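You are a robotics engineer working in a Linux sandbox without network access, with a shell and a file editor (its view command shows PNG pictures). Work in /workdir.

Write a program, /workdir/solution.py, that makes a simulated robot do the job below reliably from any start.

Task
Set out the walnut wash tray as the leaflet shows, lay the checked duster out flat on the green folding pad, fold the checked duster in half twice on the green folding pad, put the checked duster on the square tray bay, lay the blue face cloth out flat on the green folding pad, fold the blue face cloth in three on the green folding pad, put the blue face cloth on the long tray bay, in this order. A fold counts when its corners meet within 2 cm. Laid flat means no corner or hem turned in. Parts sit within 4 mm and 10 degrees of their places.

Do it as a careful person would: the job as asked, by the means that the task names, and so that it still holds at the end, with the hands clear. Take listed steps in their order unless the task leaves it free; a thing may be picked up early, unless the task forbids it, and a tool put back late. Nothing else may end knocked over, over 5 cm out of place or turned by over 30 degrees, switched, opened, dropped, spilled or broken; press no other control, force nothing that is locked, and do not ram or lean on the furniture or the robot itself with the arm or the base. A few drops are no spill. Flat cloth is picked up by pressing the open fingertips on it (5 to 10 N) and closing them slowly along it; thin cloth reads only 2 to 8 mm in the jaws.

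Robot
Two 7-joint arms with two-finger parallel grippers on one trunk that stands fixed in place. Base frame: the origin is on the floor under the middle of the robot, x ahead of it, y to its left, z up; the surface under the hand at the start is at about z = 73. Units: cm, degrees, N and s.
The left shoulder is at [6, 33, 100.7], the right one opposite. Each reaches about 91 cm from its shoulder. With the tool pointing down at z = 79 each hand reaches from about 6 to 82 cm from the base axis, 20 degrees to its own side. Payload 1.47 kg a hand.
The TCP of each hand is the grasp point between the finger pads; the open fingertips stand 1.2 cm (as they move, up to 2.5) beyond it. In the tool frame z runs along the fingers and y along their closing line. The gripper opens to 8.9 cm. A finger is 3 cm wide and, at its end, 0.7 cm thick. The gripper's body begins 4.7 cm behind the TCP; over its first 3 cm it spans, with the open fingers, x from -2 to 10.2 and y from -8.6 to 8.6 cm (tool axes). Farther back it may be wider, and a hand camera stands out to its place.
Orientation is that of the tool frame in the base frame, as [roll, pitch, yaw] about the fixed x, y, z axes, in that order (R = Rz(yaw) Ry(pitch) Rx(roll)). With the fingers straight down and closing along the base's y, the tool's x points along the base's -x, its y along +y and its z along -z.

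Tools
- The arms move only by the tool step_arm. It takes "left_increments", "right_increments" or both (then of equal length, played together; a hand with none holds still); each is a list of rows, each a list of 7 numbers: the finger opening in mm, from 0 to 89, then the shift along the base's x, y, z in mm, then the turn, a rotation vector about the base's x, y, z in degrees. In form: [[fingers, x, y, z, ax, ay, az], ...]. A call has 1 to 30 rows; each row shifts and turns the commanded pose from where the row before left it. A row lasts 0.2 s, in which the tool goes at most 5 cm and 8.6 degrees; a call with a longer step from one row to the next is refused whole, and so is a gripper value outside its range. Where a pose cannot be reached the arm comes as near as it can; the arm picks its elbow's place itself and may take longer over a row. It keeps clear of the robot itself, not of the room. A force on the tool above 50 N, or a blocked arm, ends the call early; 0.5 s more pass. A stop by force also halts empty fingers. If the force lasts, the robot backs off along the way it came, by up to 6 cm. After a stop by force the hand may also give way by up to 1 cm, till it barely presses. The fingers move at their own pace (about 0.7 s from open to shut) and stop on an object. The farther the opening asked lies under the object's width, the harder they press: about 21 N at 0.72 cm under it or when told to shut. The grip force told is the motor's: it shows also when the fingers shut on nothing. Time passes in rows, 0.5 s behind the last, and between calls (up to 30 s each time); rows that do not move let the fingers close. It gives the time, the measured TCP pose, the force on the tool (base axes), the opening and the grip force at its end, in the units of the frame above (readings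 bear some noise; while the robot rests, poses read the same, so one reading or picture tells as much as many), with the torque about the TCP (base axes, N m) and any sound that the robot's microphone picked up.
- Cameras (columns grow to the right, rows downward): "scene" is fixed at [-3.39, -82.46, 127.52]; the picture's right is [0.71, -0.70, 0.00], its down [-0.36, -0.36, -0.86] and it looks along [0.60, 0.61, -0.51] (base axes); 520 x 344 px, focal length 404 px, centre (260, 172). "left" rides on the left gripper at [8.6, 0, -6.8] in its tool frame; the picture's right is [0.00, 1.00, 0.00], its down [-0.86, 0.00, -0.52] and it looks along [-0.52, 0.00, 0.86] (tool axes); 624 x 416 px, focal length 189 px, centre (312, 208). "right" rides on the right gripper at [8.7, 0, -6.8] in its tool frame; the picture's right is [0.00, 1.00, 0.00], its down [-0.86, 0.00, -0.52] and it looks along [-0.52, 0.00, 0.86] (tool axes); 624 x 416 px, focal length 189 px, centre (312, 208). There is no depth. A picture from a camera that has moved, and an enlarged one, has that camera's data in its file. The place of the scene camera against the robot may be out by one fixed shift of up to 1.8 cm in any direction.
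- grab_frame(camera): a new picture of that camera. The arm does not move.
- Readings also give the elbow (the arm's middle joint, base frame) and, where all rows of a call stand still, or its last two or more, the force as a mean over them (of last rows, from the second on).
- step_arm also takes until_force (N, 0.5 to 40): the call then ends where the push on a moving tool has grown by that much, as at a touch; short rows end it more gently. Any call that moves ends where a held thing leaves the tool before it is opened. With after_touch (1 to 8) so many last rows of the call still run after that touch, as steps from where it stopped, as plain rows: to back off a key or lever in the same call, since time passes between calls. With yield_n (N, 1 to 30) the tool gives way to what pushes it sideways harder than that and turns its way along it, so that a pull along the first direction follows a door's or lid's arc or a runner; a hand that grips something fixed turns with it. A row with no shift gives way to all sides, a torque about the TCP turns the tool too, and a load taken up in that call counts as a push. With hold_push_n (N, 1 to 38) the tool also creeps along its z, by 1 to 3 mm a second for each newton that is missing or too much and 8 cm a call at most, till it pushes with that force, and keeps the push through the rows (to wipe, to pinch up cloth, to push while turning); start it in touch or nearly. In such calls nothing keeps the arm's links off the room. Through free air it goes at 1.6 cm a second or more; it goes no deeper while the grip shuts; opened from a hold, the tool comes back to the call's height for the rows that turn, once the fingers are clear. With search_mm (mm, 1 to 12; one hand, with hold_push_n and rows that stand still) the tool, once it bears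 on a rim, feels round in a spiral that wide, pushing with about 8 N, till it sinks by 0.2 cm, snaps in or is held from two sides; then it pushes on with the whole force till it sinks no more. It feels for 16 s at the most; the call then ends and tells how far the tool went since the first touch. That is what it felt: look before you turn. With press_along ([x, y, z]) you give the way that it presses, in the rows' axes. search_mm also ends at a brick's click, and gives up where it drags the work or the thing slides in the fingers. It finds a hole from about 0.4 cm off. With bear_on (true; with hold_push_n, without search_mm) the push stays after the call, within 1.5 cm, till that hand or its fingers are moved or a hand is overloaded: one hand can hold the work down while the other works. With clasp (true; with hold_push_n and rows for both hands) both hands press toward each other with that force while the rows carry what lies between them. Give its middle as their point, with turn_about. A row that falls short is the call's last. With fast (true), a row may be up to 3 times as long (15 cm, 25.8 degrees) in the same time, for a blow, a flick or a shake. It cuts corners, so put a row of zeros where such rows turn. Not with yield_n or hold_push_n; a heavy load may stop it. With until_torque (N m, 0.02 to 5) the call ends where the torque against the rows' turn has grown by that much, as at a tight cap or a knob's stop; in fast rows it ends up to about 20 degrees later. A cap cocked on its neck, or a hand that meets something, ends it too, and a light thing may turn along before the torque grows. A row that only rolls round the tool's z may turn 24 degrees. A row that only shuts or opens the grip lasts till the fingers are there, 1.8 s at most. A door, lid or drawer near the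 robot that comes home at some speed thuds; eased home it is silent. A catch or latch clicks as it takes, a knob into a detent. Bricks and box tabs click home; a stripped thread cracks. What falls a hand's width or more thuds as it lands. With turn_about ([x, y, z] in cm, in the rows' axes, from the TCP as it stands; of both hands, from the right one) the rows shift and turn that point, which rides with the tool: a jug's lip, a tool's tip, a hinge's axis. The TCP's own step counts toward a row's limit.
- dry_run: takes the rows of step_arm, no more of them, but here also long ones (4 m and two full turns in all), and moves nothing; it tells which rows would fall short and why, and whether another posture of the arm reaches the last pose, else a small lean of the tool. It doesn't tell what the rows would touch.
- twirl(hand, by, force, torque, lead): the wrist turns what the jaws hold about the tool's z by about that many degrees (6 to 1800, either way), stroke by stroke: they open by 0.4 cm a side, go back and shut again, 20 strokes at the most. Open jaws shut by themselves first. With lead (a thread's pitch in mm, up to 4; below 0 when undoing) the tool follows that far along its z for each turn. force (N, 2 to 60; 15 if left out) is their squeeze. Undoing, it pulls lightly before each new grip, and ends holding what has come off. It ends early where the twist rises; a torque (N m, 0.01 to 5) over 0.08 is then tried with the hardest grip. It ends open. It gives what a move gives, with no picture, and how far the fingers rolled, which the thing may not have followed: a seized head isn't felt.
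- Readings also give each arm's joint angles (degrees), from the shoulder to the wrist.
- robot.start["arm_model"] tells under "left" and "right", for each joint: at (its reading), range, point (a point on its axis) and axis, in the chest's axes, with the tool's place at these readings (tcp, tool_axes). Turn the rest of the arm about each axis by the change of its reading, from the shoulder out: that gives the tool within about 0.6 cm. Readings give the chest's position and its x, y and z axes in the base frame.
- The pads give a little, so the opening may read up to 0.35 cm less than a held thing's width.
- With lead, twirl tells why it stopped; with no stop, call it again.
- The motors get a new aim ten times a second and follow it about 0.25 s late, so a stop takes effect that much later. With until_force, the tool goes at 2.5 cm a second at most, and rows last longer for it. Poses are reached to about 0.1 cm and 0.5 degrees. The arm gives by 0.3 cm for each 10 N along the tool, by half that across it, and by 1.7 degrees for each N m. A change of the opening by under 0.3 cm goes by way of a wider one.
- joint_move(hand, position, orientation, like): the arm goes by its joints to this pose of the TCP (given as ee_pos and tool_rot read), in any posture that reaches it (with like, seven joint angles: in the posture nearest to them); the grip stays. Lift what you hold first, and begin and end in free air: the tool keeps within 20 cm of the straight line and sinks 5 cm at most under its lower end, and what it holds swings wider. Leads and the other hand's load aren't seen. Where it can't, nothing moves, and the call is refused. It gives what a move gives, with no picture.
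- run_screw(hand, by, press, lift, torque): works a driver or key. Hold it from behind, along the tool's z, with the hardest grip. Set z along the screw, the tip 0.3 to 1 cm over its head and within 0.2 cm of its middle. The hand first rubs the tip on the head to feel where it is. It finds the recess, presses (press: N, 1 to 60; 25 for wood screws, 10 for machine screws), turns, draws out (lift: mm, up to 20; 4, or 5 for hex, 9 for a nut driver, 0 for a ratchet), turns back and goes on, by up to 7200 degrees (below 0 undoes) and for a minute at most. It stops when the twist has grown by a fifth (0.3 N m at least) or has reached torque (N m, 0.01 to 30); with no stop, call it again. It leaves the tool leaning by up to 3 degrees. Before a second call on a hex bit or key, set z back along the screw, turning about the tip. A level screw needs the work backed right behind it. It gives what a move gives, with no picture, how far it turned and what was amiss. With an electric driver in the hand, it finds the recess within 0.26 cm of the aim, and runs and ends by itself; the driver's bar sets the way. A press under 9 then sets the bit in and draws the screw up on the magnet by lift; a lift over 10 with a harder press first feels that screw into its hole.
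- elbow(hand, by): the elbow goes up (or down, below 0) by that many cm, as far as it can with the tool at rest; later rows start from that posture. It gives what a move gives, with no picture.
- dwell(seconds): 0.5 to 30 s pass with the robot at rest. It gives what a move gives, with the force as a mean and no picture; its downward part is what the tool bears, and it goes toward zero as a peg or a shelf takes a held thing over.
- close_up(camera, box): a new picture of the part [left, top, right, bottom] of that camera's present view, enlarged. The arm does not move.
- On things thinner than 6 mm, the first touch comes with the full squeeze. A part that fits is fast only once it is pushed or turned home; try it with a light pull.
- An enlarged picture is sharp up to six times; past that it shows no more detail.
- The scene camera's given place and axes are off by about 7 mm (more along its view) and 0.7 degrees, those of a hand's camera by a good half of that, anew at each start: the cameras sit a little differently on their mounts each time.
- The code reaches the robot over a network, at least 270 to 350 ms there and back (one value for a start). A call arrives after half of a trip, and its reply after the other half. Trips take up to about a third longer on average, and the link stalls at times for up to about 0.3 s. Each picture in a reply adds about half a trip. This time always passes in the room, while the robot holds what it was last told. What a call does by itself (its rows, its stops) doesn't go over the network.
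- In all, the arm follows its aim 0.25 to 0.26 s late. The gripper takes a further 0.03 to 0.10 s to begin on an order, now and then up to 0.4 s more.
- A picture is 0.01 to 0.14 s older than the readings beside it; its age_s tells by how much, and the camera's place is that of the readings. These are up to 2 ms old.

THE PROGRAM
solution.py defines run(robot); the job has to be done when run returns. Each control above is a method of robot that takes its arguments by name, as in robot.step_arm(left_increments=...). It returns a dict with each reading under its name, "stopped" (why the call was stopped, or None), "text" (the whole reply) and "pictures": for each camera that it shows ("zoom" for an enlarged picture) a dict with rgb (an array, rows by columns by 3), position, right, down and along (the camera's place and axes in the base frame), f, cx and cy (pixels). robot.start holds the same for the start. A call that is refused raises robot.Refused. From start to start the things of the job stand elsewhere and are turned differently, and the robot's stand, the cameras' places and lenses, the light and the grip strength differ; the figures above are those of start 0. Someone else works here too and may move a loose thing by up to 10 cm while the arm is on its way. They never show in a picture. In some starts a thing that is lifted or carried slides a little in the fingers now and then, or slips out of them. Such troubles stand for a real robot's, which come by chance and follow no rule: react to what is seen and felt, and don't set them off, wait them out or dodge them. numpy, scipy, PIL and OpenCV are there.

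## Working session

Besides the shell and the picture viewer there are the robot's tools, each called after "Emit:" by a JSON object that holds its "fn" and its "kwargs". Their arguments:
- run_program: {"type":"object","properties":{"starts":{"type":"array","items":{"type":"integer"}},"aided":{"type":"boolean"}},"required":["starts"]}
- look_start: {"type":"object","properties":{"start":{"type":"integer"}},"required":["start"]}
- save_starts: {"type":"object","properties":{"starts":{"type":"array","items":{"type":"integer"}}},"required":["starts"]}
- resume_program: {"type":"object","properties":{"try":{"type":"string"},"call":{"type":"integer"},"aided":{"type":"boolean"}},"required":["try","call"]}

Start 0 reads:
clock: 0.0
left_ee_pos: [44.28, 13.46, 100.36]
left_tool_rot: [-180.0, 0.0, 180.0]
left_wrist_force: [0.4, 1.5, -0.3]
left_wrist_torque: [0.03, 0.01, 0.01]
left_width: 8.87
left_grasp_force: 0.0
left_joint angles: [40.2, -9.0, -12.3, 120.4, -2.1, 68.4, -151.2]
left_elbow: [6.87, 33.74, 130.24]
right_ee_pos: [39.15, -24.67, 106.24]
right_tool_rot: [180.0, 0.0, 180.0]
right_wrist_force: [-0.1, 0.2, -0.8]
right_wrist_torque: [0.01, 0.01, 0.01]
right_width: 8.88
right_grasp_force: 0.0
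right_joint angles: [74.5, -41.0, -42.5, 125.2, -26.4, 87.7, -139.1]
right_elbow: [5.15, -49.86, 125.4]
chest position: [-0.0, 0.0, 100.71]
chest axes: [[1.0, 0.0004, 0.0], [-0.0004, 1.0, 0.0], [0.0, 0.0, 1.0]]
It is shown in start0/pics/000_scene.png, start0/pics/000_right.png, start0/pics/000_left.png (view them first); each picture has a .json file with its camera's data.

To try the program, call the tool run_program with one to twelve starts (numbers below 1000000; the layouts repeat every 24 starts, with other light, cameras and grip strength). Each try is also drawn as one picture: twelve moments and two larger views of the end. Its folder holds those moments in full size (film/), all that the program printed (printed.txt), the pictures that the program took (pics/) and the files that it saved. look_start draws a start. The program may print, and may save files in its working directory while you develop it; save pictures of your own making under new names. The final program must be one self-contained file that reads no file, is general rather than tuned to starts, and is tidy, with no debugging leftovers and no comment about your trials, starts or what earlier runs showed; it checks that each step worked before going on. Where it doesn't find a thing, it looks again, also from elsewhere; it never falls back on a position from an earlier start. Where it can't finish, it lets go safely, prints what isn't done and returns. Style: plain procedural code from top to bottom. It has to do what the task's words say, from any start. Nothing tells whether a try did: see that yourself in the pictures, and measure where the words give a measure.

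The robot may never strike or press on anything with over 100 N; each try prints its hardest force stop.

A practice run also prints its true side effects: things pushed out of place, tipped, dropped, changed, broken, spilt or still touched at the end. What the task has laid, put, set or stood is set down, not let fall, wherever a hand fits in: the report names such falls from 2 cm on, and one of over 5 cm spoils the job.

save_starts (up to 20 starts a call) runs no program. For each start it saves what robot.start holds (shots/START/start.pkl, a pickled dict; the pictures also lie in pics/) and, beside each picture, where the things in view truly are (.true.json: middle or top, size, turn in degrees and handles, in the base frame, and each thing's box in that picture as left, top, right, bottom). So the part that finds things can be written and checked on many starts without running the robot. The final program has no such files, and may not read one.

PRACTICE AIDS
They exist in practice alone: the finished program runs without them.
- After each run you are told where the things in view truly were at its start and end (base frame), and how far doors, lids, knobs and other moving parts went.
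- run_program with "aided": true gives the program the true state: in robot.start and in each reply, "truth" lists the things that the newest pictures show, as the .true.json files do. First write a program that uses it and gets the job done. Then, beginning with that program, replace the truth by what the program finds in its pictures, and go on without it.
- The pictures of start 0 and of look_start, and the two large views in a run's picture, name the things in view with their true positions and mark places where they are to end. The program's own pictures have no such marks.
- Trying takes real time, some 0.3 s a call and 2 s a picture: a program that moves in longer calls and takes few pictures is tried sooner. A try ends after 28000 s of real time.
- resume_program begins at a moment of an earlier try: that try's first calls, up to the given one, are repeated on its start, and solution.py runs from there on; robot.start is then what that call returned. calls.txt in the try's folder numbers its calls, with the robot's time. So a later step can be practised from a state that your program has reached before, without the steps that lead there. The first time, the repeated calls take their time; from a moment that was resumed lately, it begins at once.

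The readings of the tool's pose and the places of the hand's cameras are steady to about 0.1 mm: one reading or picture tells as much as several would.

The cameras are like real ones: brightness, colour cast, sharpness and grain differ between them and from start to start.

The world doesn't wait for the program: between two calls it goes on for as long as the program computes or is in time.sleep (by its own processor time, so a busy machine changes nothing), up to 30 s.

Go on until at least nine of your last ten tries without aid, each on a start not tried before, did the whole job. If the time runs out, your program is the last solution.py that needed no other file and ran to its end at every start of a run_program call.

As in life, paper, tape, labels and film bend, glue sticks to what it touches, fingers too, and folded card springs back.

```bash
cd /workdir; ls -laR . | head -60; cat start0/pics/*.json; nproc; free -g; python3 -V
```

```text
.:
total 16
drwxr-xr-x  4 agent agent 4096 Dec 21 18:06 .
drwxr-xr-x 22 root  root  4096 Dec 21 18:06 ..
drwxr-xr-x  2 agent agent 4096 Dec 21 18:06 pics
drwxr-xr-x  3 agent agent 4096 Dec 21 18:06 start0

./pics:
total 8
drwxr-xr-x 2 agent agent 4096 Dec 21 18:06 .
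drwxr-xr-x 4 agent agent 4096 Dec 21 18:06 ..

./start0:
total 12
drwxr-xr-x 3 agent agent 4096 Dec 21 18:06 .
drwxr-xr-x 4 agent agent 4096 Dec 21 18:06 ..
drwxr-xr-x 2 agent agent 4096 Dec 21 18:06 pics

./start0/pics:
total 940
drwxr-xr-x 2 agent agent   4096 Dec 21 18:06 .
drwxr-xr-x 3 agent agent   4096 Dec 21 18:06 ..
-rw-r--r-- 1 agent agent    193 Jan  1  1970 000_left.json
-rw-r--r-- 1 agent agent 329601 Jan  1  1970 000_left.png
-rw-r--r-- 1 agent agent    193 Jan  1  1970 000_right.json
-rw-r--r-- 1 agent agent 344951 Jan  1  1970 000_right.png
-rw-r--r-- 1 agent agent    197 Jan  1  1970 000_scene.json
-rw-r--r-- 1 agent agent 262000 Jan  1  1970 000_scene.png
{"position": [35.62, 13.43, 107.14], "right": [-0.0025, 1.0, 0.0011], "down": [0.8555, 0.0016, 0.5177], "along": [0.5177, 0.0022, -0.8555], "f": 189.3, "cx": 312.0, "cy": 208.0, "age_s": 0.041}{"position": [30.5, -24.56, 112.94], "right": [-0.0021, 1.0, 0.0005], "down": [0.8553, 0.0014, 0.5181], "along": [0.5181, 0.0015, -0.8553], "f": 189.3, "cx": 312.0, "cy": 208.0, "age_s": 0.027}{"position": [-3.39, -82.46, 127.52], "right": [0.7117, -0.7024, 0.0], "down": [-0.3574, -0.3621, -0.8609], "along": [0.6048, 0.6128, -0.5087], "f": 404.4, "cx": 260.0, "cy": 172.0, "age_s": 0.077}2
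               total        used        free      shared  buff/cache   available
Mem:               3           0           3           0           0           3
Swap:              0           0           0
Python 3.13.15
```

View /workdir/start0/pics/000_scene.png

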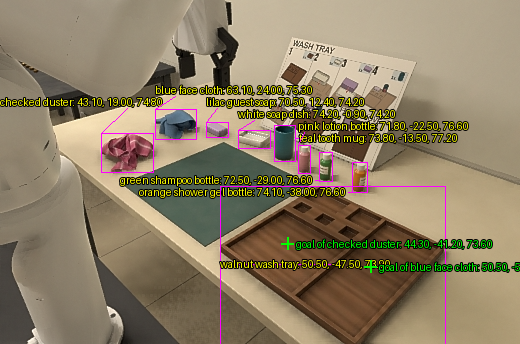

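View /workdir/start0/pics/000_left.png

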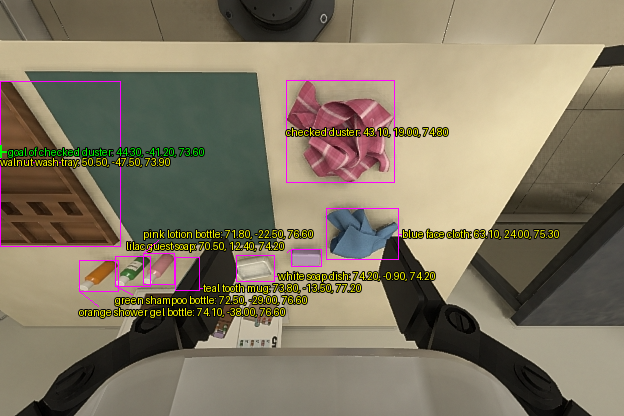

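View /workdir/start0/pics/000_right.png

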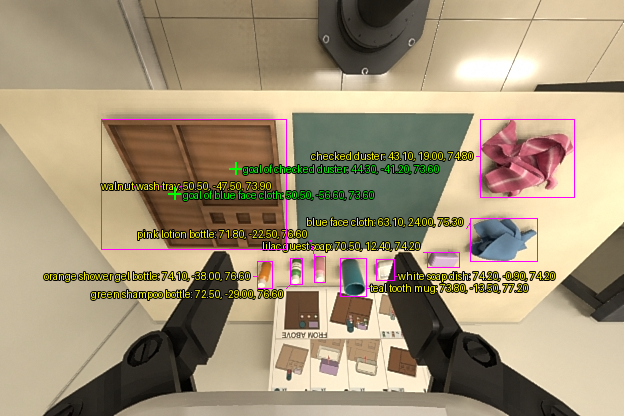

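Emit:
{"fn": "save_starts", "kwargs": {"starts": [0,1,2,3,4,5,6,7,8,9,10,11,12,13,14,15,16,17,18,19]}}

```text
shots/0: start.pkl, pics/000_scene.true.json, pics/000_right.true.json, pics/000_left.true.json
shots/1: start.pkl, pics/000_scene.true.json, pics/000_right.true.json, pics/000_left.true.json
shots/2: start.pkl, pics/000_scene.true.json, pics/000_right.true.json, pics/000_left.true.json
shots/3: start.pkl, pics/000_scene.true.json, pics/000_right.true.json, pics/000_left.true.json
shots/4: start.pkl, pics/000_scene.true.json, pics/000_right.true.json, pics/000_left.true.json
shots/5: start.pkl, pics/000_scene.true.json, pics/000_right.true.json, pics/000_left.true.json
shots/6: start.pkl, pics/000_scene.true.json, pics/000_right.true.json, pics/000_left.true.json
shots/7: start.pkl, pics/000_scene.true.json, pics/000_right.true.json, pics/000_left.true.json
shots/8: start.pkl, pics/000_scene.true.json, pics/000_right.true.json, pics/000_left.true.json
shots/9: start.pkl, pics/000_scene.true.json, pics/000_right.true.json, pics/000_left.true.json
shots/10: start.pkl, pics/000_scene.true.json, pics/000_right.true.json, pics/000_left.true.json
shots/11: start.pkl, pics/000_scene.true.json, pics/000_right.true.json, pics/000_left.true.json
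shots/12: start.pkl, pics/000_scene.true.json, pics/000_right.true.json, pics/000_left.true.json
shots/13: start.pkl, pics/000_scene.true.json, pics/000_right.true.json, pics/000_left.true.json
shots/14: start.pkl, pics/000_scene.true.json, pics/000_right.true.json, pics/000_left.true.json
shots/15: start.pkl, pics/000_scene.true.json, pics/000_right.true.json, pics/000_left.true.json
shots/16: start.pkl, pics/000_scene.true.json, pics/000_right.true.json, pics/000_left.true.json
shots/17: start.pkl, pics/000_scene.true.json, pics/000_right.true.json, pics/000_left.true.json
shots/18: start.pkl, pics/000_scene.true.json, pics/000_right.true.json, pics/000_left.true.json
shots/19: start.pkl, pics/000_scene.true.json, pics/000_right.true.json, pics/000_left.true.json
```

Emit:
{"fn": "save_starts", "kwargs": {"starts": [20,21,22,23]}}

```text
shots/20: start.pkl, pics/000_scene.true.json, pics/000_right.true.json, pics/000_left.true.json
shots/21: start.pkl, pics/000_scene.true.json, pics/000_right.true.json, pics/000_left.true.json
shots/22: start.pkl, pics/000_scene.true.json, pics/000_right.true.json, pics/000_left.true.json
shots/23: start.pkl, pics/000_scene.true.json, pics/000_right.true.json, pics/000_left.true.json
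```

```bash
cd /workdir; ls -R shots/0; cat shots/0/pics/000_scene.true.json; echo; python3 -c "
import pickle
s=pickle.load(open('shots/0/start.pkl','rb'))
for k,v in s.items():
    if k=='pictures':
        for c,p in v.items(): print(c,{a:(b if a!='rgb' else b.shape) for a,b in p.items()})
    else: print(k,':',v)
"; pip list 2>/dev/null
```

```text
shots/0:
pics
start.pkl

shots/0/pics:
000_left.json
000_left.png
000_left.true.json
000_right.json
000_right.png
000_right.true.json
000_scene.json
000_scene.png
000_scene.true.json
{"time_s": 0.0, "things": [{"name": "white soap dish", "centre": [74.2, -0.9, 74.2], "size": [9.0, 5.6, 2.4], "yaw": -75.0, "tilt": 0, "foot_top_z": [73.0, 75.4], "box": [238, 130, 270, 148]}, {"name": "lilac guest soap", "centre": [70.5, 12.4, 74.2], "size": [7.0, 4.0, 2.4], "yaw": 88.0, "tilt": 0, "foot_top_z": [73.0, 75.4], "box": [206, 122, 228, 137]}, {"name": "teal tooth mug", "centre": [73.8, -13.5, 77.2], "size": [5.5, 5.5, 8.5], "yaw": -121.0, "tilt": 0, "foot_top_z": [73.0, 81.5], "box": [274, 125, 295, 161]}, {"name": "green shampoo bottle", "centre": [72.5, -29.0, 76.6], "size": [3.0, 3.0, 7.2], "yaw": -93.0, "tilt": 0, "foot_top_z": [73.0, 80.2], "box": [319, 152, 332, 181]}, {"name": "orange shower gel bottle", "centre": [74.1, -38.0, 76.6], "size": [3.0, 3.0, 7.2], "yaw": 12.0, "tilt": 0, "foot_top_z": [73.0, 80.2], "box": [352, 162, 367, 192]}, {"name": "pink lotion bottle", "centre": [71.8, -22.5, 76.6], "size": [3.0, 3.0, 7.2], "yaw": 65.0, "tilt": 0, "foot_top_z": [73.0, 80.2], "box": [298, 145, 310, 173]}, {"name": "checked duster", "centre": [43.1, 19.0, 74.8], "corners": [[34.4, 12.9, 73.1], [45.2, 12.2, 74.3], [48.0, 27.3, 75.3], [39.5, 26.9, 73.8]], "top_z": 78.8, "box": [101, 133, 153, 172]}, {"name": "green folding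 pad", "top": [50.5, -11.5, 73.3], "size": [34.0, 34.0], "yaw": 90.0}, {"name": "square tray bay", "top": [44.3, -41.2, 73.6], "size": [17.4, 17.4], "yaw": 90.0}, {"name": "blue face cloth", "centre": [63.1, 24.0, 75.3], "corners": [[58.1, 17.8, 73.3], [66.7, 18.0, 75.2], [65.8, 32.5, 73.9], [60.3, 32.2, 74.6]], "top_z": 78.9, "box": [155, 109, 196, 139]}, {"name": "long tray bay", "top": [50.5, -56.6, 73.6], "size": [11.8, 29.9], "yaw": 90.0}, {"name": "walnut wash tray", "centre": [50.5, -47.5, 73.9], "size": [31.6, 31.5, 1.8], "yaw": -90.0, "tilt": 0, "foot_top_z": [73.0, 74.8], "box": [220, 186, 445, 344]}]}
stopped : None
text : clock: 0.0
left_ee_pos: [44.28, 13.46, 100.36]
left_tool_rot: [-180.0, 0.0, 180.0]
left_wrist_force: [0.4, 1.5, -0.3]
left_wrist_torque: [0.03, 0.01, 0.01]
left_width: 8.87
left_grasp_force: 0.0
left_joint angles: [40.2, -9.0, -12.3, 120.4, -2.1, 68.4, -151.2]
left_elbow: [6.87, 33.74, 130.24]
right_ee_pos: [39.15, -24.67, 106.24]
right_tool_rot: [180.0, 0.0, 180.0]
right_wrist_force: [-0.1, 0.2, -0.8]
right_wrist_torque: [0.01, 0.01, 0.01]
right_width: 8.88
right_grasp_force: 0.0
right_joint angles: [74.5, -41.0, -42.5, 125.2, -26.4, 87.7, -139.1]
right_elbow: [5.15, -49.86, 125.4]
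chest position: [-0.0, 0.0, 100.71]
chest axes: [[1.0, 0.0004, 0.0], [-0.0004, 1.0, 0.0], [0.0, 0.0, 1.0]]
clock : 0.0
left_ee_pos : [44.28, 13.46, 100.36]
left_tool_rot : [-180.0, 0.0, 180.0]
left_wrist_force : [0.4, 1.5, -0.3]
left_wrist_torque : [0.03, 0.01, 0.01]
left_width : 8.87
left_grasp_force : 0.0
left_joint angles : [40.2, -9.0, -12.3, 120.4, -2.1, 68.4, -151.2]
left_elbow : [6.87, 33.74, 130.24]
right_ee_pos : [39.15, -24.67, 106.24]
right_tool_rot : [180.0, 0.0, 180.0]
right_wrist_force : [-0.1, 0.2, -0.8]
right_wrist_torque : [0.01, 0.01, 0.01]
right_width : 8.88
right_grasp_force : 0.0
right_joint angles : [74.5, -41.0, -42.5, 125.2, -26.4, 87.7, -139.1]
right_elbow : [5.15, -49.86, 125.4]
chest position : [-0.0, 0.0, 100.71]
chest axes : [[1.0, 0.0004, 0.0], [-0.0004, 1.0, 0.0], [0.0, 0.0, 1.0]]
scene {'position': array([ -3.39, -82.46, 127.52]), 'right': array([ 0.7117, -0.7024,  0.    ]), 'down': array([-0.3574, -0.3621, -0.8609]), 'along': array([ 0.6048,  0.6128, -0.5087]), 'f': 404.4, 'cx': 260.0, 'cy': 172.0, 'age_s': 0.077, 'rgb': (344, 520, 3)}
right {'position': array([ 30.5 , -24.56, 112.94]), 'right': array([-2.1e-03,  1.0e+00,  5.0e-04]), 'down': array([0.8553, 0.0014, 0.5181]), 'along': array([ 0.5181,  0.0015, -0.8553]), 'f': 189.3, 'cx': 312.0, 'cy': 208.0, 'age_s': 0.027, 'rgb': (416, 624, 3)}
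left {'position': array([ 35.62,  13.43, 107.14]), 'right': array([-0.0025,  1.    ,  0.0011]), 'down': array([0.8555, 0.0016, 0.5177]), 'along': array([ 0.5177,  0.0022, -0.8555]), 'f': 189.3, 'cx': 312.0, 'cy': 208.0, 'age_s': 0.041, 'rgb': (416, 624, 3)}
arm_model : {'left': {'at': [40.23, -9.02, -12.34, 120.39, -2.07, 68.44, -151.19], 'range': [[-175.0, 175.0], [-116.0, 118.0], [-175.0, 175.0], [-3.0, 181.0], [-175.0, 175.0], [-95.0, 178.0], [-175.0, 175.0]], 'point': [[6.0, 33.0, 0.0], [6.0, 33.0, 0.0], [2.49, 35.97, 28.94], [7.08, 33.55, 29.74], [37.63, 17.09, 24.36], [37.63, 17.09, 24.36], [44.29, 13.43, 14.66]], 'axis': [[0.0, 0.0, -1.0], [0.6458, 0.7635, 0.0], [0.1197, -0.1013, -0.9876], [0.4697, 0.8822, -0.0335], [-0.8151, 0.4479, 0.3674], [0.4816, 0.8764, 0.0], [0.0, 0.0, 1.0]], 'slides': [False, False, False, False, False, False, False], 'tcp': [44.29, 13.43, -0.32], 'tool_axes': [[-1.0, -0.0003, 0.0], [-0.0003, 1.0, 0.0], [0.0, 0.0, -1.0]]}, 'right': {'at': [74.48, -41.02, -42.54, 125.23, -26.4, 87.68, -139.09], 'range': [[-175.0, 175.0], [-116.0, 118.0], [-175.0, 175.0], [-3.0, 181.0], [-175.0, 175.0], [-95.0, 178.0], [-175.0, 175.0]], 'point': [[6.0, -33.0, 0.0], [6.0, -33.0, 0.0], [0.85, -51.53, 22.11], [5.06, -49.67, 24.64], [33.38, -29.67, 30.21], [33.38, -29.67, 30.21], [39.13, -24.69, 20.51]], 'axis': [[0.0, 0.0, 1.0], [-0.9635, 0.2676, 0.0], [-0.1756, -0.6324, 0.7545], [-0.5734, 0.6887, 0.4438], [0.755, 0.6545, -0.0402], [-0.6551, 0.7556, -0.0006], [0.0006, -0.0003, -1.0]], 'slides': [False, False, False, False, False, False, False], 'tcp': [39.14, -24.7, 5.53], 'tool_axes': [[-1.0, -0.0002, -0.0006], [-0.0002, 1.0, -0.0003], [0.0006, -0.0003, -1.0]]}}
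```

```bash
cd /workdir; mkdir -p dev; python3 -c "
import pickle, numpy as np
from PIL import Image
for g in range(2):
  for cam,sz in (('scene',(520,344)),('right',(624,416))):
    W=Image.new('RGB',(sz[0]*3,sz[1]*4))
    for i in range(12):
        s=pickle.load(open(f'shots/{g*12+i}/start.pkl','rb'))
        W.paste(Image.fromarray(s['pictures'][cam]['rgb'] if 'pictures' in s else s[cam]['rgb']),((i%3)*sz[0],(i//3)*sz[1]))
    W.save(f'dev/m_{cam}{g}.png')
"; python3 - <<'E'
import json,pickle
for i in range(24):
    s=pickle.load(open(f'/workdir/shots/{i}/start.pkl','rb'))
    print(i, s['left_ee_pos'], s['right_ee_pos'], s['chest position'], s['chest axes'][0])
    T={}
    for c in ('scene','left','right'):
        for t in json.load(open(f'/workdir/shots/{i}/pics/000_{c}.true.json'))['things']: T[t['name']]=t
    for n,t in sorted(T.items()):
        print('    ',n,t.get('centre',t.get('top')),t.get('size',''),t.get('yaw',''),t.get('top_z',''))
    if i>3: break
E
python3 -c "import cv2, scipy, numpy; print(cv2.__version__, scipy.__version__, numpy.__version__)"
```

```text
0 [44.28, 13.46, 100.36] [39.15, -24.67, 106.24] [-0.0, 0.0, 100.71] [1.0, 0.0004, 0.0]
     blue face cloth [63.1, 24.0, 75.3]   78.9
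     checked duster [43.1, 19.0, 74.8]   78.8
     green folding pad [50.5, -11.5, 73.3] [34.0, 34.0] 90.0 
     green shampoo bottle [72.5, -29.0, 76.6] [3.0, 3.0, 7.2] -93.0 
     lilac guest soap [70.5, 12.4, 74.2] [7.0, 4.0, 2.4] 88.0 
     long tray bay [50.5, -56.6, 73.6] [11.8, 29.9] 90.0 
     orange shower gel bottle [74.1, -38.0, 76.6] [3.0, 3.0, 7.2] 12.0 
     pink lotion bottle [71.8, -22.5, 76.6] [3.0, 3.0, 7.2] 65.0 
     square tray bay [44.3, -41.2, 73.6] [17.4, 17.4] 90.0 
     teal tooth mug [73.8, -13.5, 77.2] [5.5, 5.5, 8.5] -121.0 
     walnut wash tray [50.5, -47.5, 73.9] [31.6, 31.5, 1.8] -90.0 
     white soap dish [74.2, -0.9, 74.2] [9.0, 5.6, 2.4] -75.0 
1 [42.33, 18.68, 101.1] [35.23, -60.4, 101.43] [-0.01, 0.01, 100.7] [1.0, 0.0004, 0.0]
     blue face cloth [62.8, 29.7, 75.2]   78.7
     checked duster [46.2, 28.5, 75.0]   79.4
     green folding pad [50.5, -1.5, 73.3] [34.0, 34.0] 90.0 
     green shampoo bottle [70.5, -25.4, 76.6] [3.0, 3.0, 7.2] -102.0 
     lilac guest soap [73.0, 21.9, 74.2] [7.0, 4.0, 2.4] 25.0 
     long tray bay [50.5, -46.6, 73.6] [11.8, 29.9] 90.0 
     orange shower gel bottle [70.1, -36.2, 76.6] [3.0, 3.0, 7.2] 90.0 
     pink lotion bottle [80.8, -29.3, 76.6] [3.0, 3.0, 7.2] 148.0 
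     square tray bay [44.3, -31.2, 73.6] [17.4, 17.4] 90.0 
     teal tooth mug [76.5, -12.9, 77.2] [5.5, 5.5, 8.5] -168.0 
     walnut wash tray [50.5, -37.5, 73.9] [31.6, 31.5, 1.8] -90.0 
     white soap dish [74.7, 0.9, 74.2] [9.0, 5.6, 2.4] -101.0 
2 [43.9, 34.62, 105.88] [40.7, -53.02, 106.68] [-0.01, 0.01, 100.69] [1.0, 0.0, 0.0]
     blue face cloth [45.9, 36.1, 74.8]   78.2
     checked duster [27.2, 39.6, 75.0]   80.1
     green folding pad [40.5, 8.5, 73.3] [34.0, 34.0] 90.0 
     green shampoo bottle [65.5, -20.2, 76.6] [3.0, 3.0, 7.2] -61.0 
     lilac guest soap [62.5, 27.7, 74.2] [7.0, 4.0, 2.4] 56.0 
     long tray bay [40.5, -36.6, 73.6] [11.8, 29.9] 90.0 
     orange shower gel bottle [61.4, -5.0, 76.6] [3.0, 3.0, 7.2] 177.0 
     pink lotion bottle [65.6, 3.7, 76.6] [3.0, 3.0, 7.2] 81.0 
     square tray bay [34.3, -21.2, 73.6] [17.4, 17.4] 90.0 
     teal tooth mug [66.5, -12.3, 77.2] [5.5, 5.5, 8.5] -39.0 
     walnut wash tray [40.5, -27.5, 73.9] [31.6, 31.5, 1.8] -90.0 
     white soap dish [68.3, 12.1, 74.2] [9.0, 5.6, 2.4] -98.0 
3 [36.87, 13.17, 107.6] [33.26, -62.38, 98.76] [-0.0, 0.0, 100.71] [1.0, 0.0004, 0.0]
     blue face cloth [58.1, 25.9, 75.0]   78.4
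     checked duster [35.9, 15.7, 75.4]   79.8
     green folding pad [45.5, -6.5, 73.3] [34.0, 34.0] 90.0 
     green shampoo bottle [69.6, -42.3, 76.6] [3.0, 3.0, 7.2] -92.0 
     lilac guest soap [70.3, 11.3, 74.2] [7.0, 4.0, 2.4] 56.0 
     long tray bay [45.5, -51.6, 73.6] [11.8, 29.9] 90.0 
     orange shower gel bottle [70.7, -26.9, 76.6] [3.0, 3.0, 7.2] 104.0 
     pink lotion bottle [75.4, -37.0, 76.6] [3.0, 3.0, 7.2] -172.0 
     square tray bay [39.3, -36.2, 73.6] [17.4, 17.4] 90.0 
     teal tooth mug [68.9, -14.0, 77.2] [5.5, 5.5, 8.5] -161.0 
     walnut wash tray [45.5, -42.5, 73.9] [31.6, 31.5, 1.8] -90.0 
     white soap dish [71.1, -2.7, 74.2] [9.0, 5.6, 2.4] -87.0 
4 [43.78, 15.01, 105.75] [40.8, -21.86, 107.69] [-0.01, -0.01, 100.7] [1.0, 0.0004, 0.0]
     blue face cloth [65.7, 31.2, 74.9]   78.6
     checked duster [40.0, 30.1, 75.2]   79.9
     green folding pad [45.5, -1.5, 73.3] [34.0, 34.0] 90.0 
     green shampoo bottle [67.8, -20.2, 76.6] [3.0, 3.0, 7.2] -129.0 
     lilac guest soap [70.3, -6.7, 74.2] [7.0, 4.0, 2.4] 148.0 
     long tray bay [45.5, -46.6, 73.6] [11.8, 29.9] 90.0 
     orange shower gel bottle [67.0, -39.1, 76.6] [3.0, 3.0, 7.2] -18.0 
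     pink lotion bottle [73.1, 1.2, 76.6] [3.0, 3.0, 7.2] 86.0 
     square tray bay [39.3, -31.2, 73.6] [17.4, 17.4] 90.0 
     teal tooth mug [71.3, -29.8, 77.2] [5.5, 5.5, 8.5] 175.0 
     walnut wash tray [45.5, -37.5, 73.9] [31.6, 31.5, 1.8] -90.0 
     white soap dish [68.6, 9.7, 74.2] [9.0, 5.6, 2.4] 95.0 
4.12.0 1.16.1 2.3.5
```

View /workdir/dev/m_scene0.png

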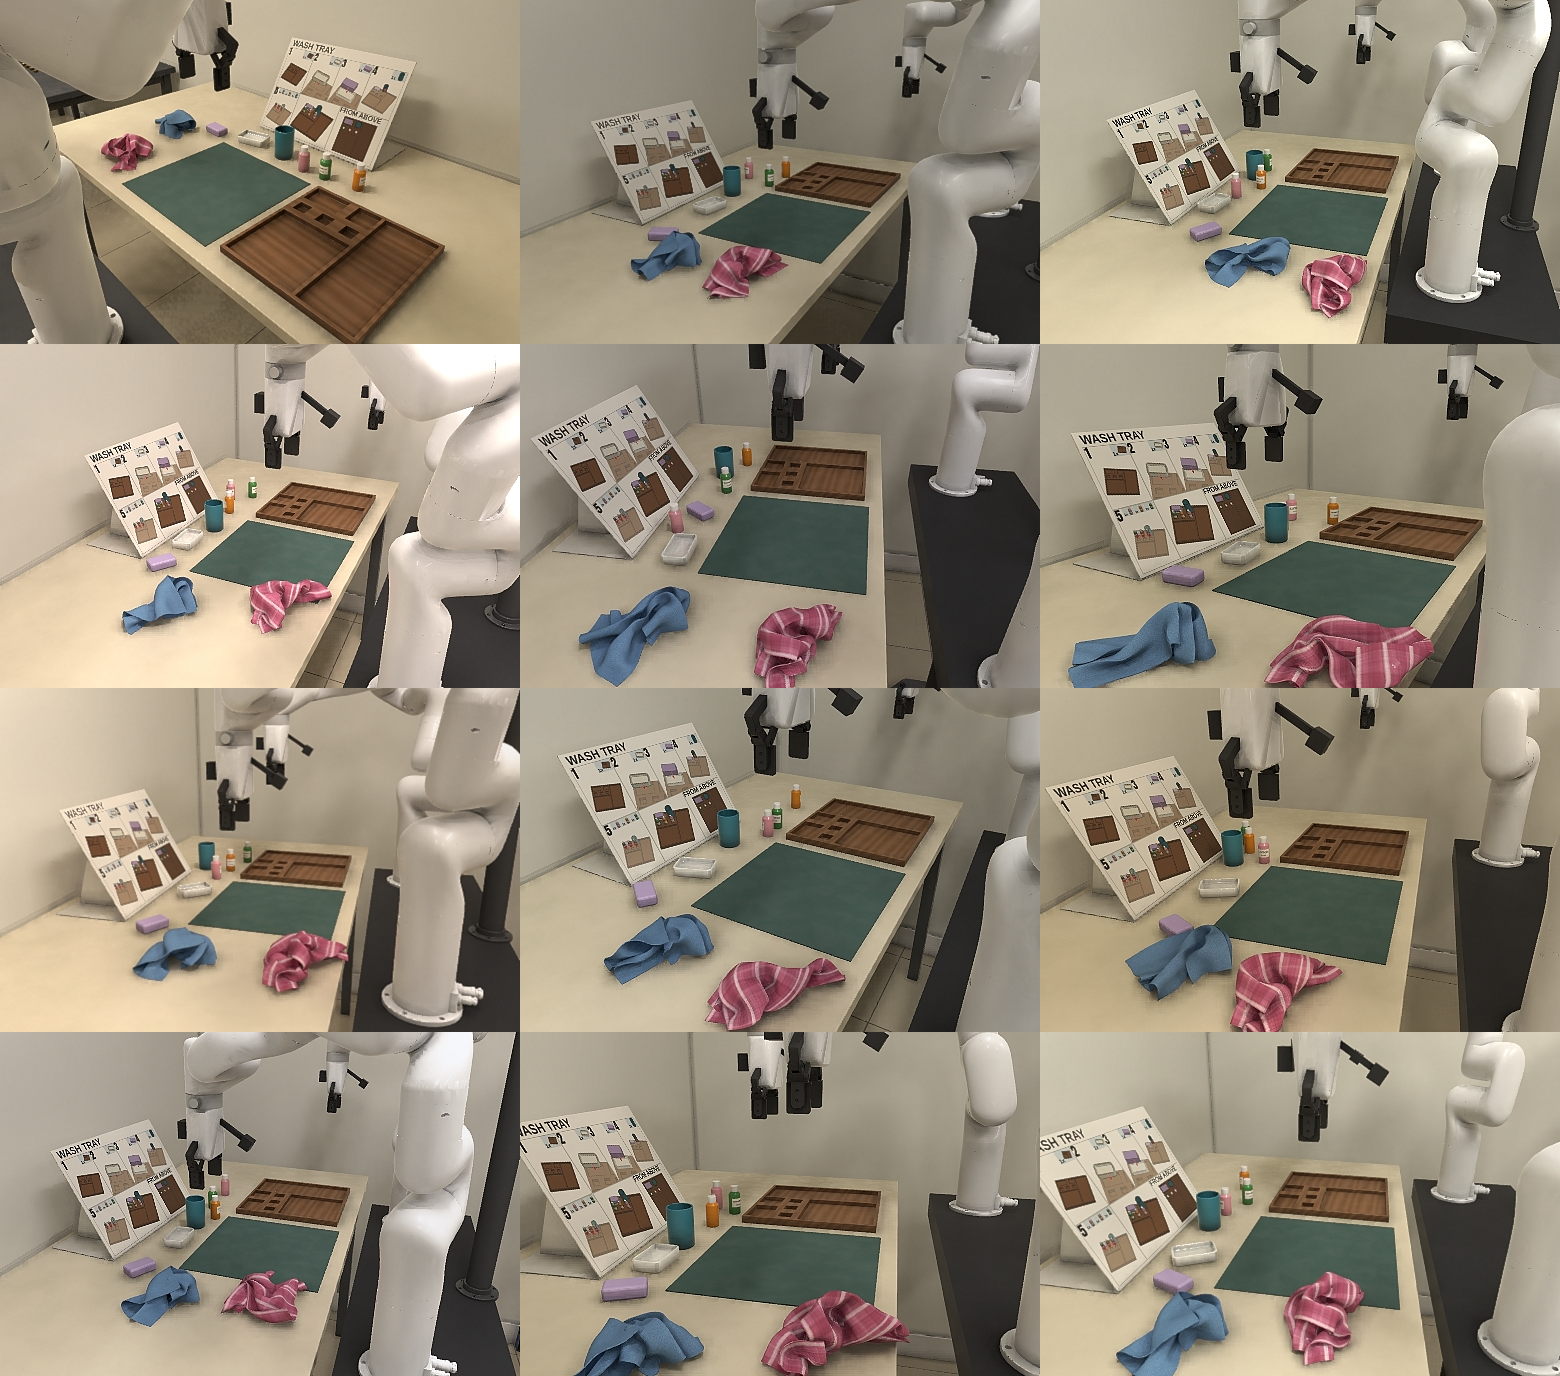

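View /workdir/dev/m_scene1.png

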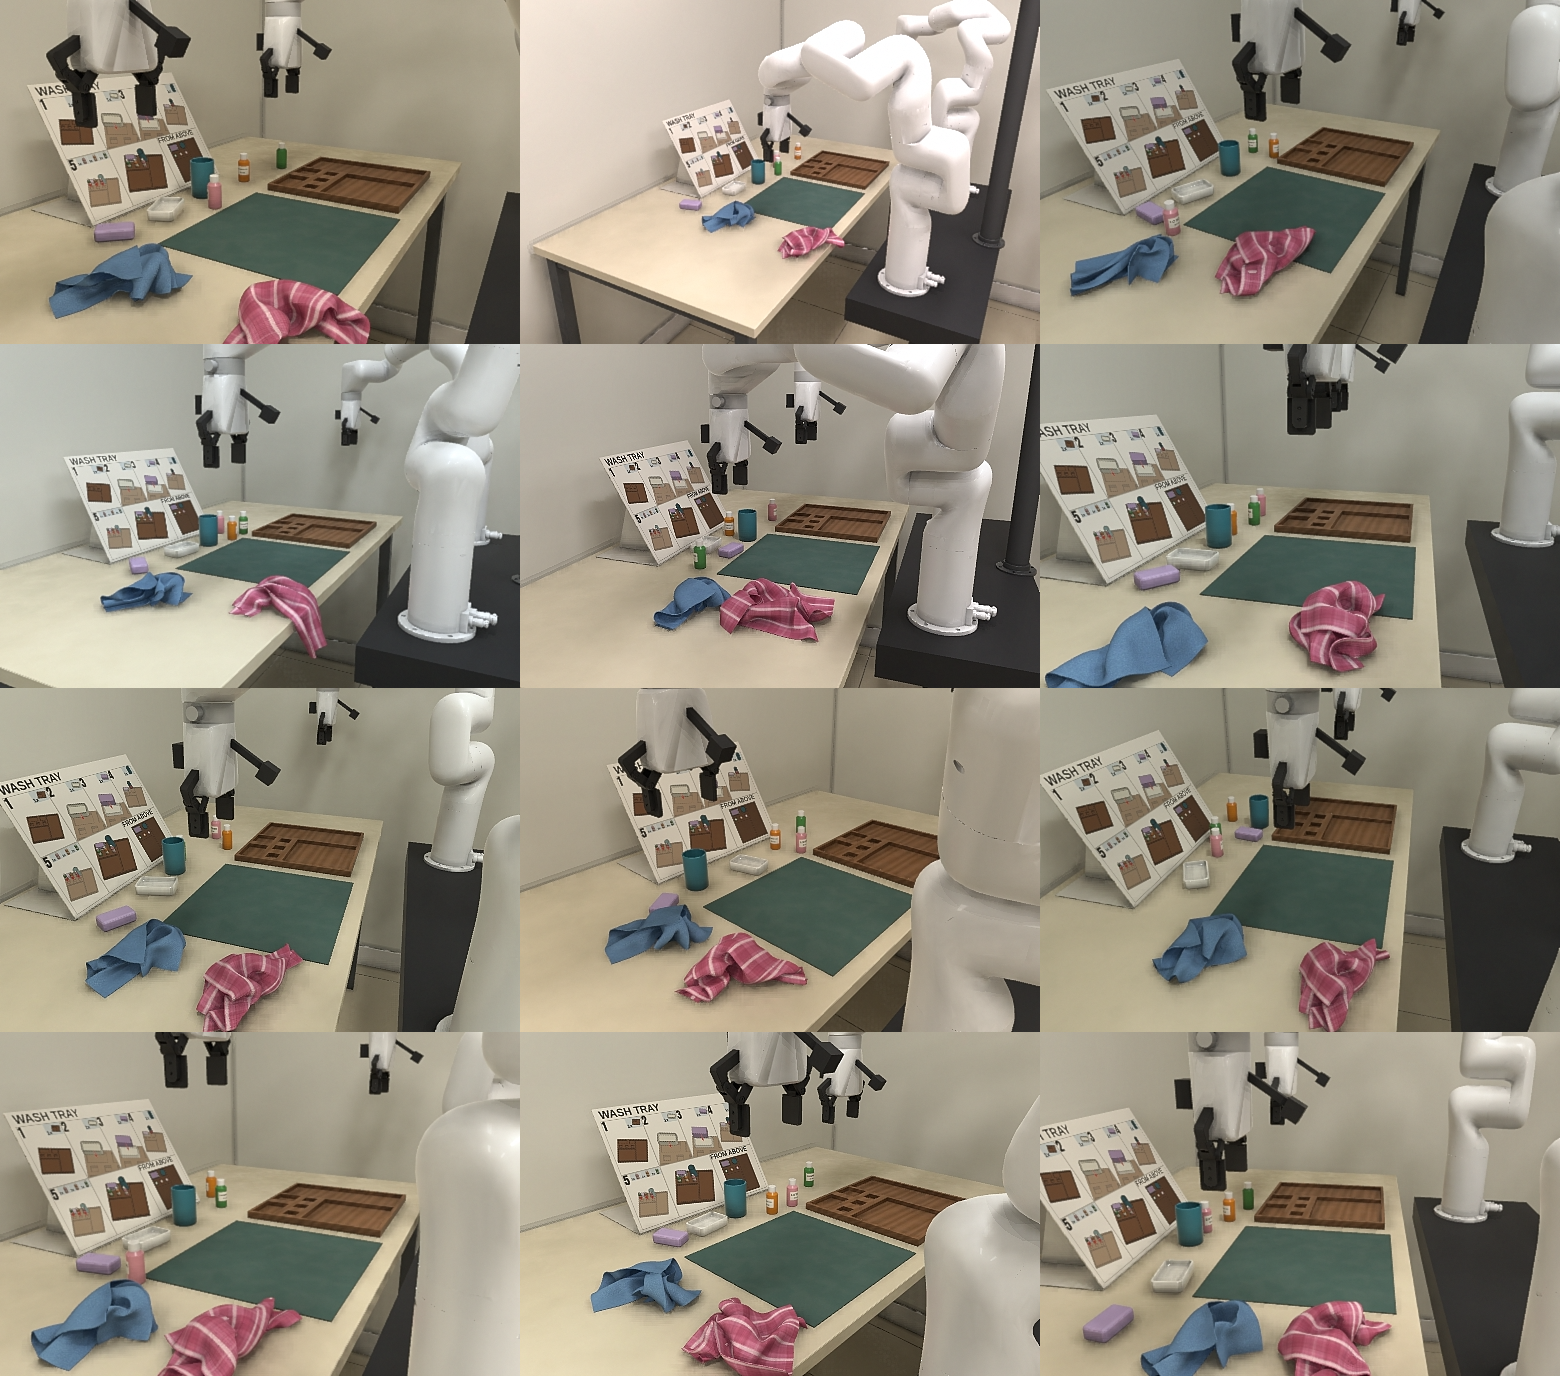

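View /workdir/dev/m_right0.png

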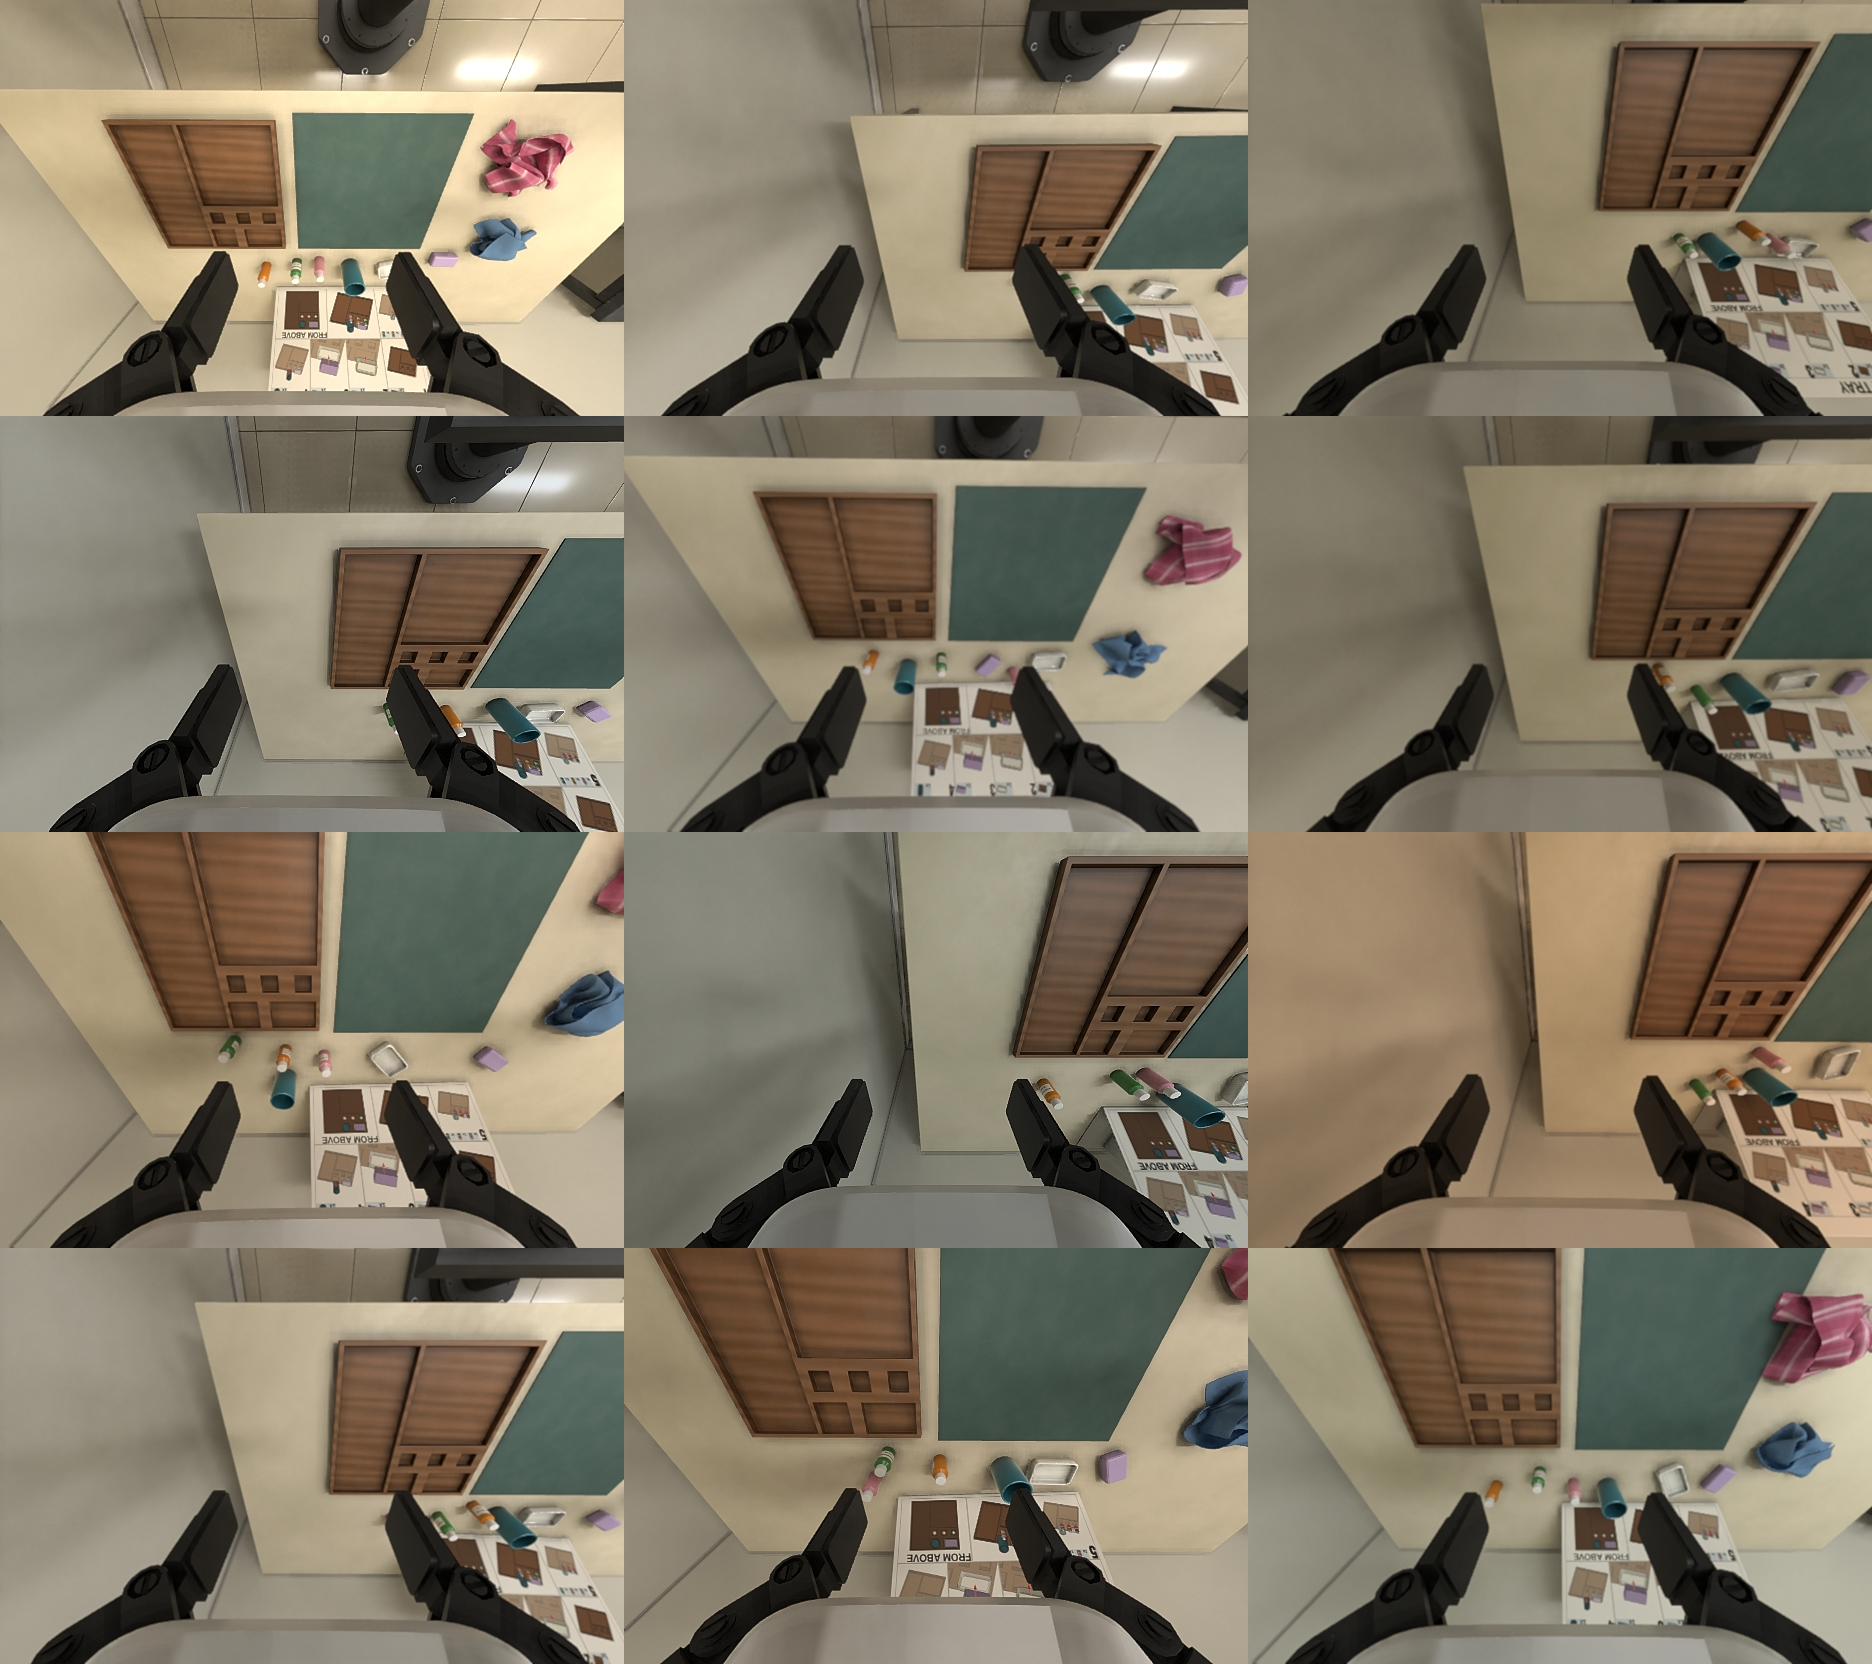

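```bash
cd /workdir; python3 - <<'E'
import json,pickle
for i in range(24):
    s=pickle.load(open(f'/workdir/shots/{i}/start.pkl','rb'))
    T={}
    for c in ('scene','left','right'):
        for t in json.load(open(f'/workdir/shots/{i}/pics/000_{c}.true.json'))['things']: T[t['name']]=t
    p=T['green folding pad']['top']; tr=T['walnut wash tray']
    o=f"{i:2d} pad {p[0]:.1f},{p[1]:.1f} y{T['green folding pad']['yaw']:.0f} tray {tr['centre'][0]-p[0]:.1f},{tr['centre'][1]-p[1]:.1f} y{tr['yaw']:.0f} |"
    for n,k in (('white soap dish','D'),('lilac guest soap','S'),('teal tooth mug','M'),('green shampoo bottle','g'),('orange shower gel bottle','o'),('pink lotion bottle','p'),('checked duster','du'),('blue face cloth','bl')):
        if n in T:
            t=T[n]; o+=f" {k} {t['centre'][0]-p[0]:.0f},{t['centre'][1]-p[1]:.0f}"+(f"/{t['yaw']:.0f}" if k in 'DS' else '')
    print(o, set(T)-{'white soap dish','lilac guest soap','teal tooth mug','green shampoo bottle','orange shower gel bottle','pink lotion bottle','checked duster','blue face cloth','green folding pad','walnut wash tray','long tray bay','square tray bay'} or '', 'f',s['right']['f'],s['left']['f'])
E
cat > solution.py <<'E'
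import numpy as np
from PIL import Image
def run(robot):
    print(robot.start.keys())
    r=robot.close_up(camera='scene', box=[255,30,425,175])
    print(r.keys(), r['text'])
    print({k:(v if k!='rgb' else v.shape) for k,v in r['pictures']['zoom'].items()})
    # turn right hand to see leaflet
    r=robot.step_arm(right_increments=[[89,10,20,0,0,-3,0]]*6)
    print(r['text']); print(list(r['pictures'].keys()) if 'pictures' in r else None)
    r=robot.grab_frame(camera='right')
    print(r['text'])
    r=robot.close_up(camera='right', box=[220,170,420,330])
    print([m for m in dir(robot) if not m.startswith('_')])
E
```

```text
Traceback (most recent call last):
  File "<stdin>", line 12, in <module>
KeyError: 'right'
```

Emit:
{"fn": "run_program", "kwargs": {"starts": [0], "aided": true}}

```text
start 0: the program ran to its end; ended at 3 s after 4 calls; force stops 0; side effects: none; picture: runs/003_start0/film.png
truly, at the start (base frame, cm): white soap dish middle [74.2, -0.9, 74.2], turned -75.0 degrees; lilac guest soap middle [70.5, 12.4, 74.2], turned 88.0 degrees; teal tooth mug middle [73.8, -13.5, 77.2], turned -121.0 degrees; green shampoo bottle middle [72.5, -29.0, 76.6], turned -93.0 degrees; orange shower gel bottle middle [74.1, -38.0, 76.6], turned 12.0 degrees; pink lotion bottle middle [71.8, -22.5, 76.6], turned 65.0 degrees; checked duster middle [43.1, 19.0, 74.8]; green folding pad top [50.5, -11.5, 73.3], turned 90.0 degrees; square tray bay top [44.3, -41.2, 73.6], turned 90.0 degrees; blue face cloth middle [63.1, 24.0, 75.3]; long tray bay top [50.5, -56.6, 73.6], turned 90.0 degrees; walnut wash tray middle [50.5, -47.5, 73.9], turned -90.0 degrees
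truly, at the end (base frame, cm): white soap dish middle [74.2, -0.9, 74.2], turned -75.0 degrees; lilac guest soap middle [70.5, 12.4, 74.2], turned 88.0 degrees; teal tooth mug middle [73.8, -13.5, 77.2], turned -121.0 degrees; green shampoo bottle middle [72.5, -29.0, 76.6], turned -93.0 degrees; orange shower gel bottle middle [74.1, -38.0, 76.6], turned 12.0 degrees; pink lotion bottle middle [71.8, -22.5, 76.6], turned 65.0 degrees; checked duster middle [43.1, 19.0, 74.8]; green folding pad top [50.5, -11.5, 73.3], turned 90.0 degrees; square tray bay top [44.3, -41.2, 73.6], turned 90.0 degrees; blue face cloth middle [63.1, 24.0, 75.3]; long tray bay top [50.5, -56.6, 73.6], turned 90.0 degrees
dict_keys(['stopped', 'text', 'clock', 'left_ee_pos', 'left_tool_rot', 'left_wrist_force', 'left_wrist_torque', 'left_width', 'left_grasp_force', 'left_joint angles', 'left_elbow', 'right_ee_pos', 'right_tool_rot', 'right_wrist_force', 'right_wrist_torque', 'right_width', 'right_grasp_force', 'right_joint angles', 'right_elbow', 'chest position', 'chest axes', 'truth', 'pictures', 'arm_model'])
dict_keys(['stopped', 'text', '2.37 times; it has an f, cx and cy of its own', 'truth', 'pictures']) 2.37 times; it has an f, cx and cy of its own
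{'position': array([ -3.39, -82.46, 127.52]), 'right': array([ 0.7117, -0.7024,  0.    ]), 'down': array([-0.3574, -0.3621, -0.8609]), 'along': array([ 0.6048,  0.6128, -0.5087]), 'f': 959.5, 'cx': 70.2, 'cy': 336.9, 'age_s': 0.04, 'rgb': (344, 520, 3)}
clock: 2.4
left_ee_pos: [44.29, 13.46, 100.36]
left_tool_rot: [-180.0, 0.0, 180.0]
left_wrist_force: [0.0, -1.0, 0.0]
left_wrist_torque: [0.0, 0.0, 0.01]
left_width: 8.87
left_grasp_force: 0.1
left_joint angles: [40.2, -9.0, -12.3, 120.4, -2.1, 68.4, -151.2]
left_elbow: [6.87, 33.74, 130.24]
right_ee_pos: [45.08, -12.62, 106.24]
right_tool_rot: [180.0, 17.9, 179.9]
right_wrist_force: [0.5, 0.8, 0.1]
right_wrist_torque: [-0.01, 0.01, 0.05]
right_width: 8.88
right_grasp_force: 0.0
right_joint angles: [79.4, -26.2, -39.1, 124.5, -31.0, 65.3, -128.0]
right_elbow: [7.47, -42.48, 128.76]
right joints allow a turn about the tool's z of: [320.0, -70.0]
chest position: [0.01, 0.0, 100.71]
chest axes: [[1.0, 0.0, -0.0001], [0.0, 1.0, 0.0], [0.0001, 0.0, 1.0]]
[]
taken
['Refused', 'start']
```

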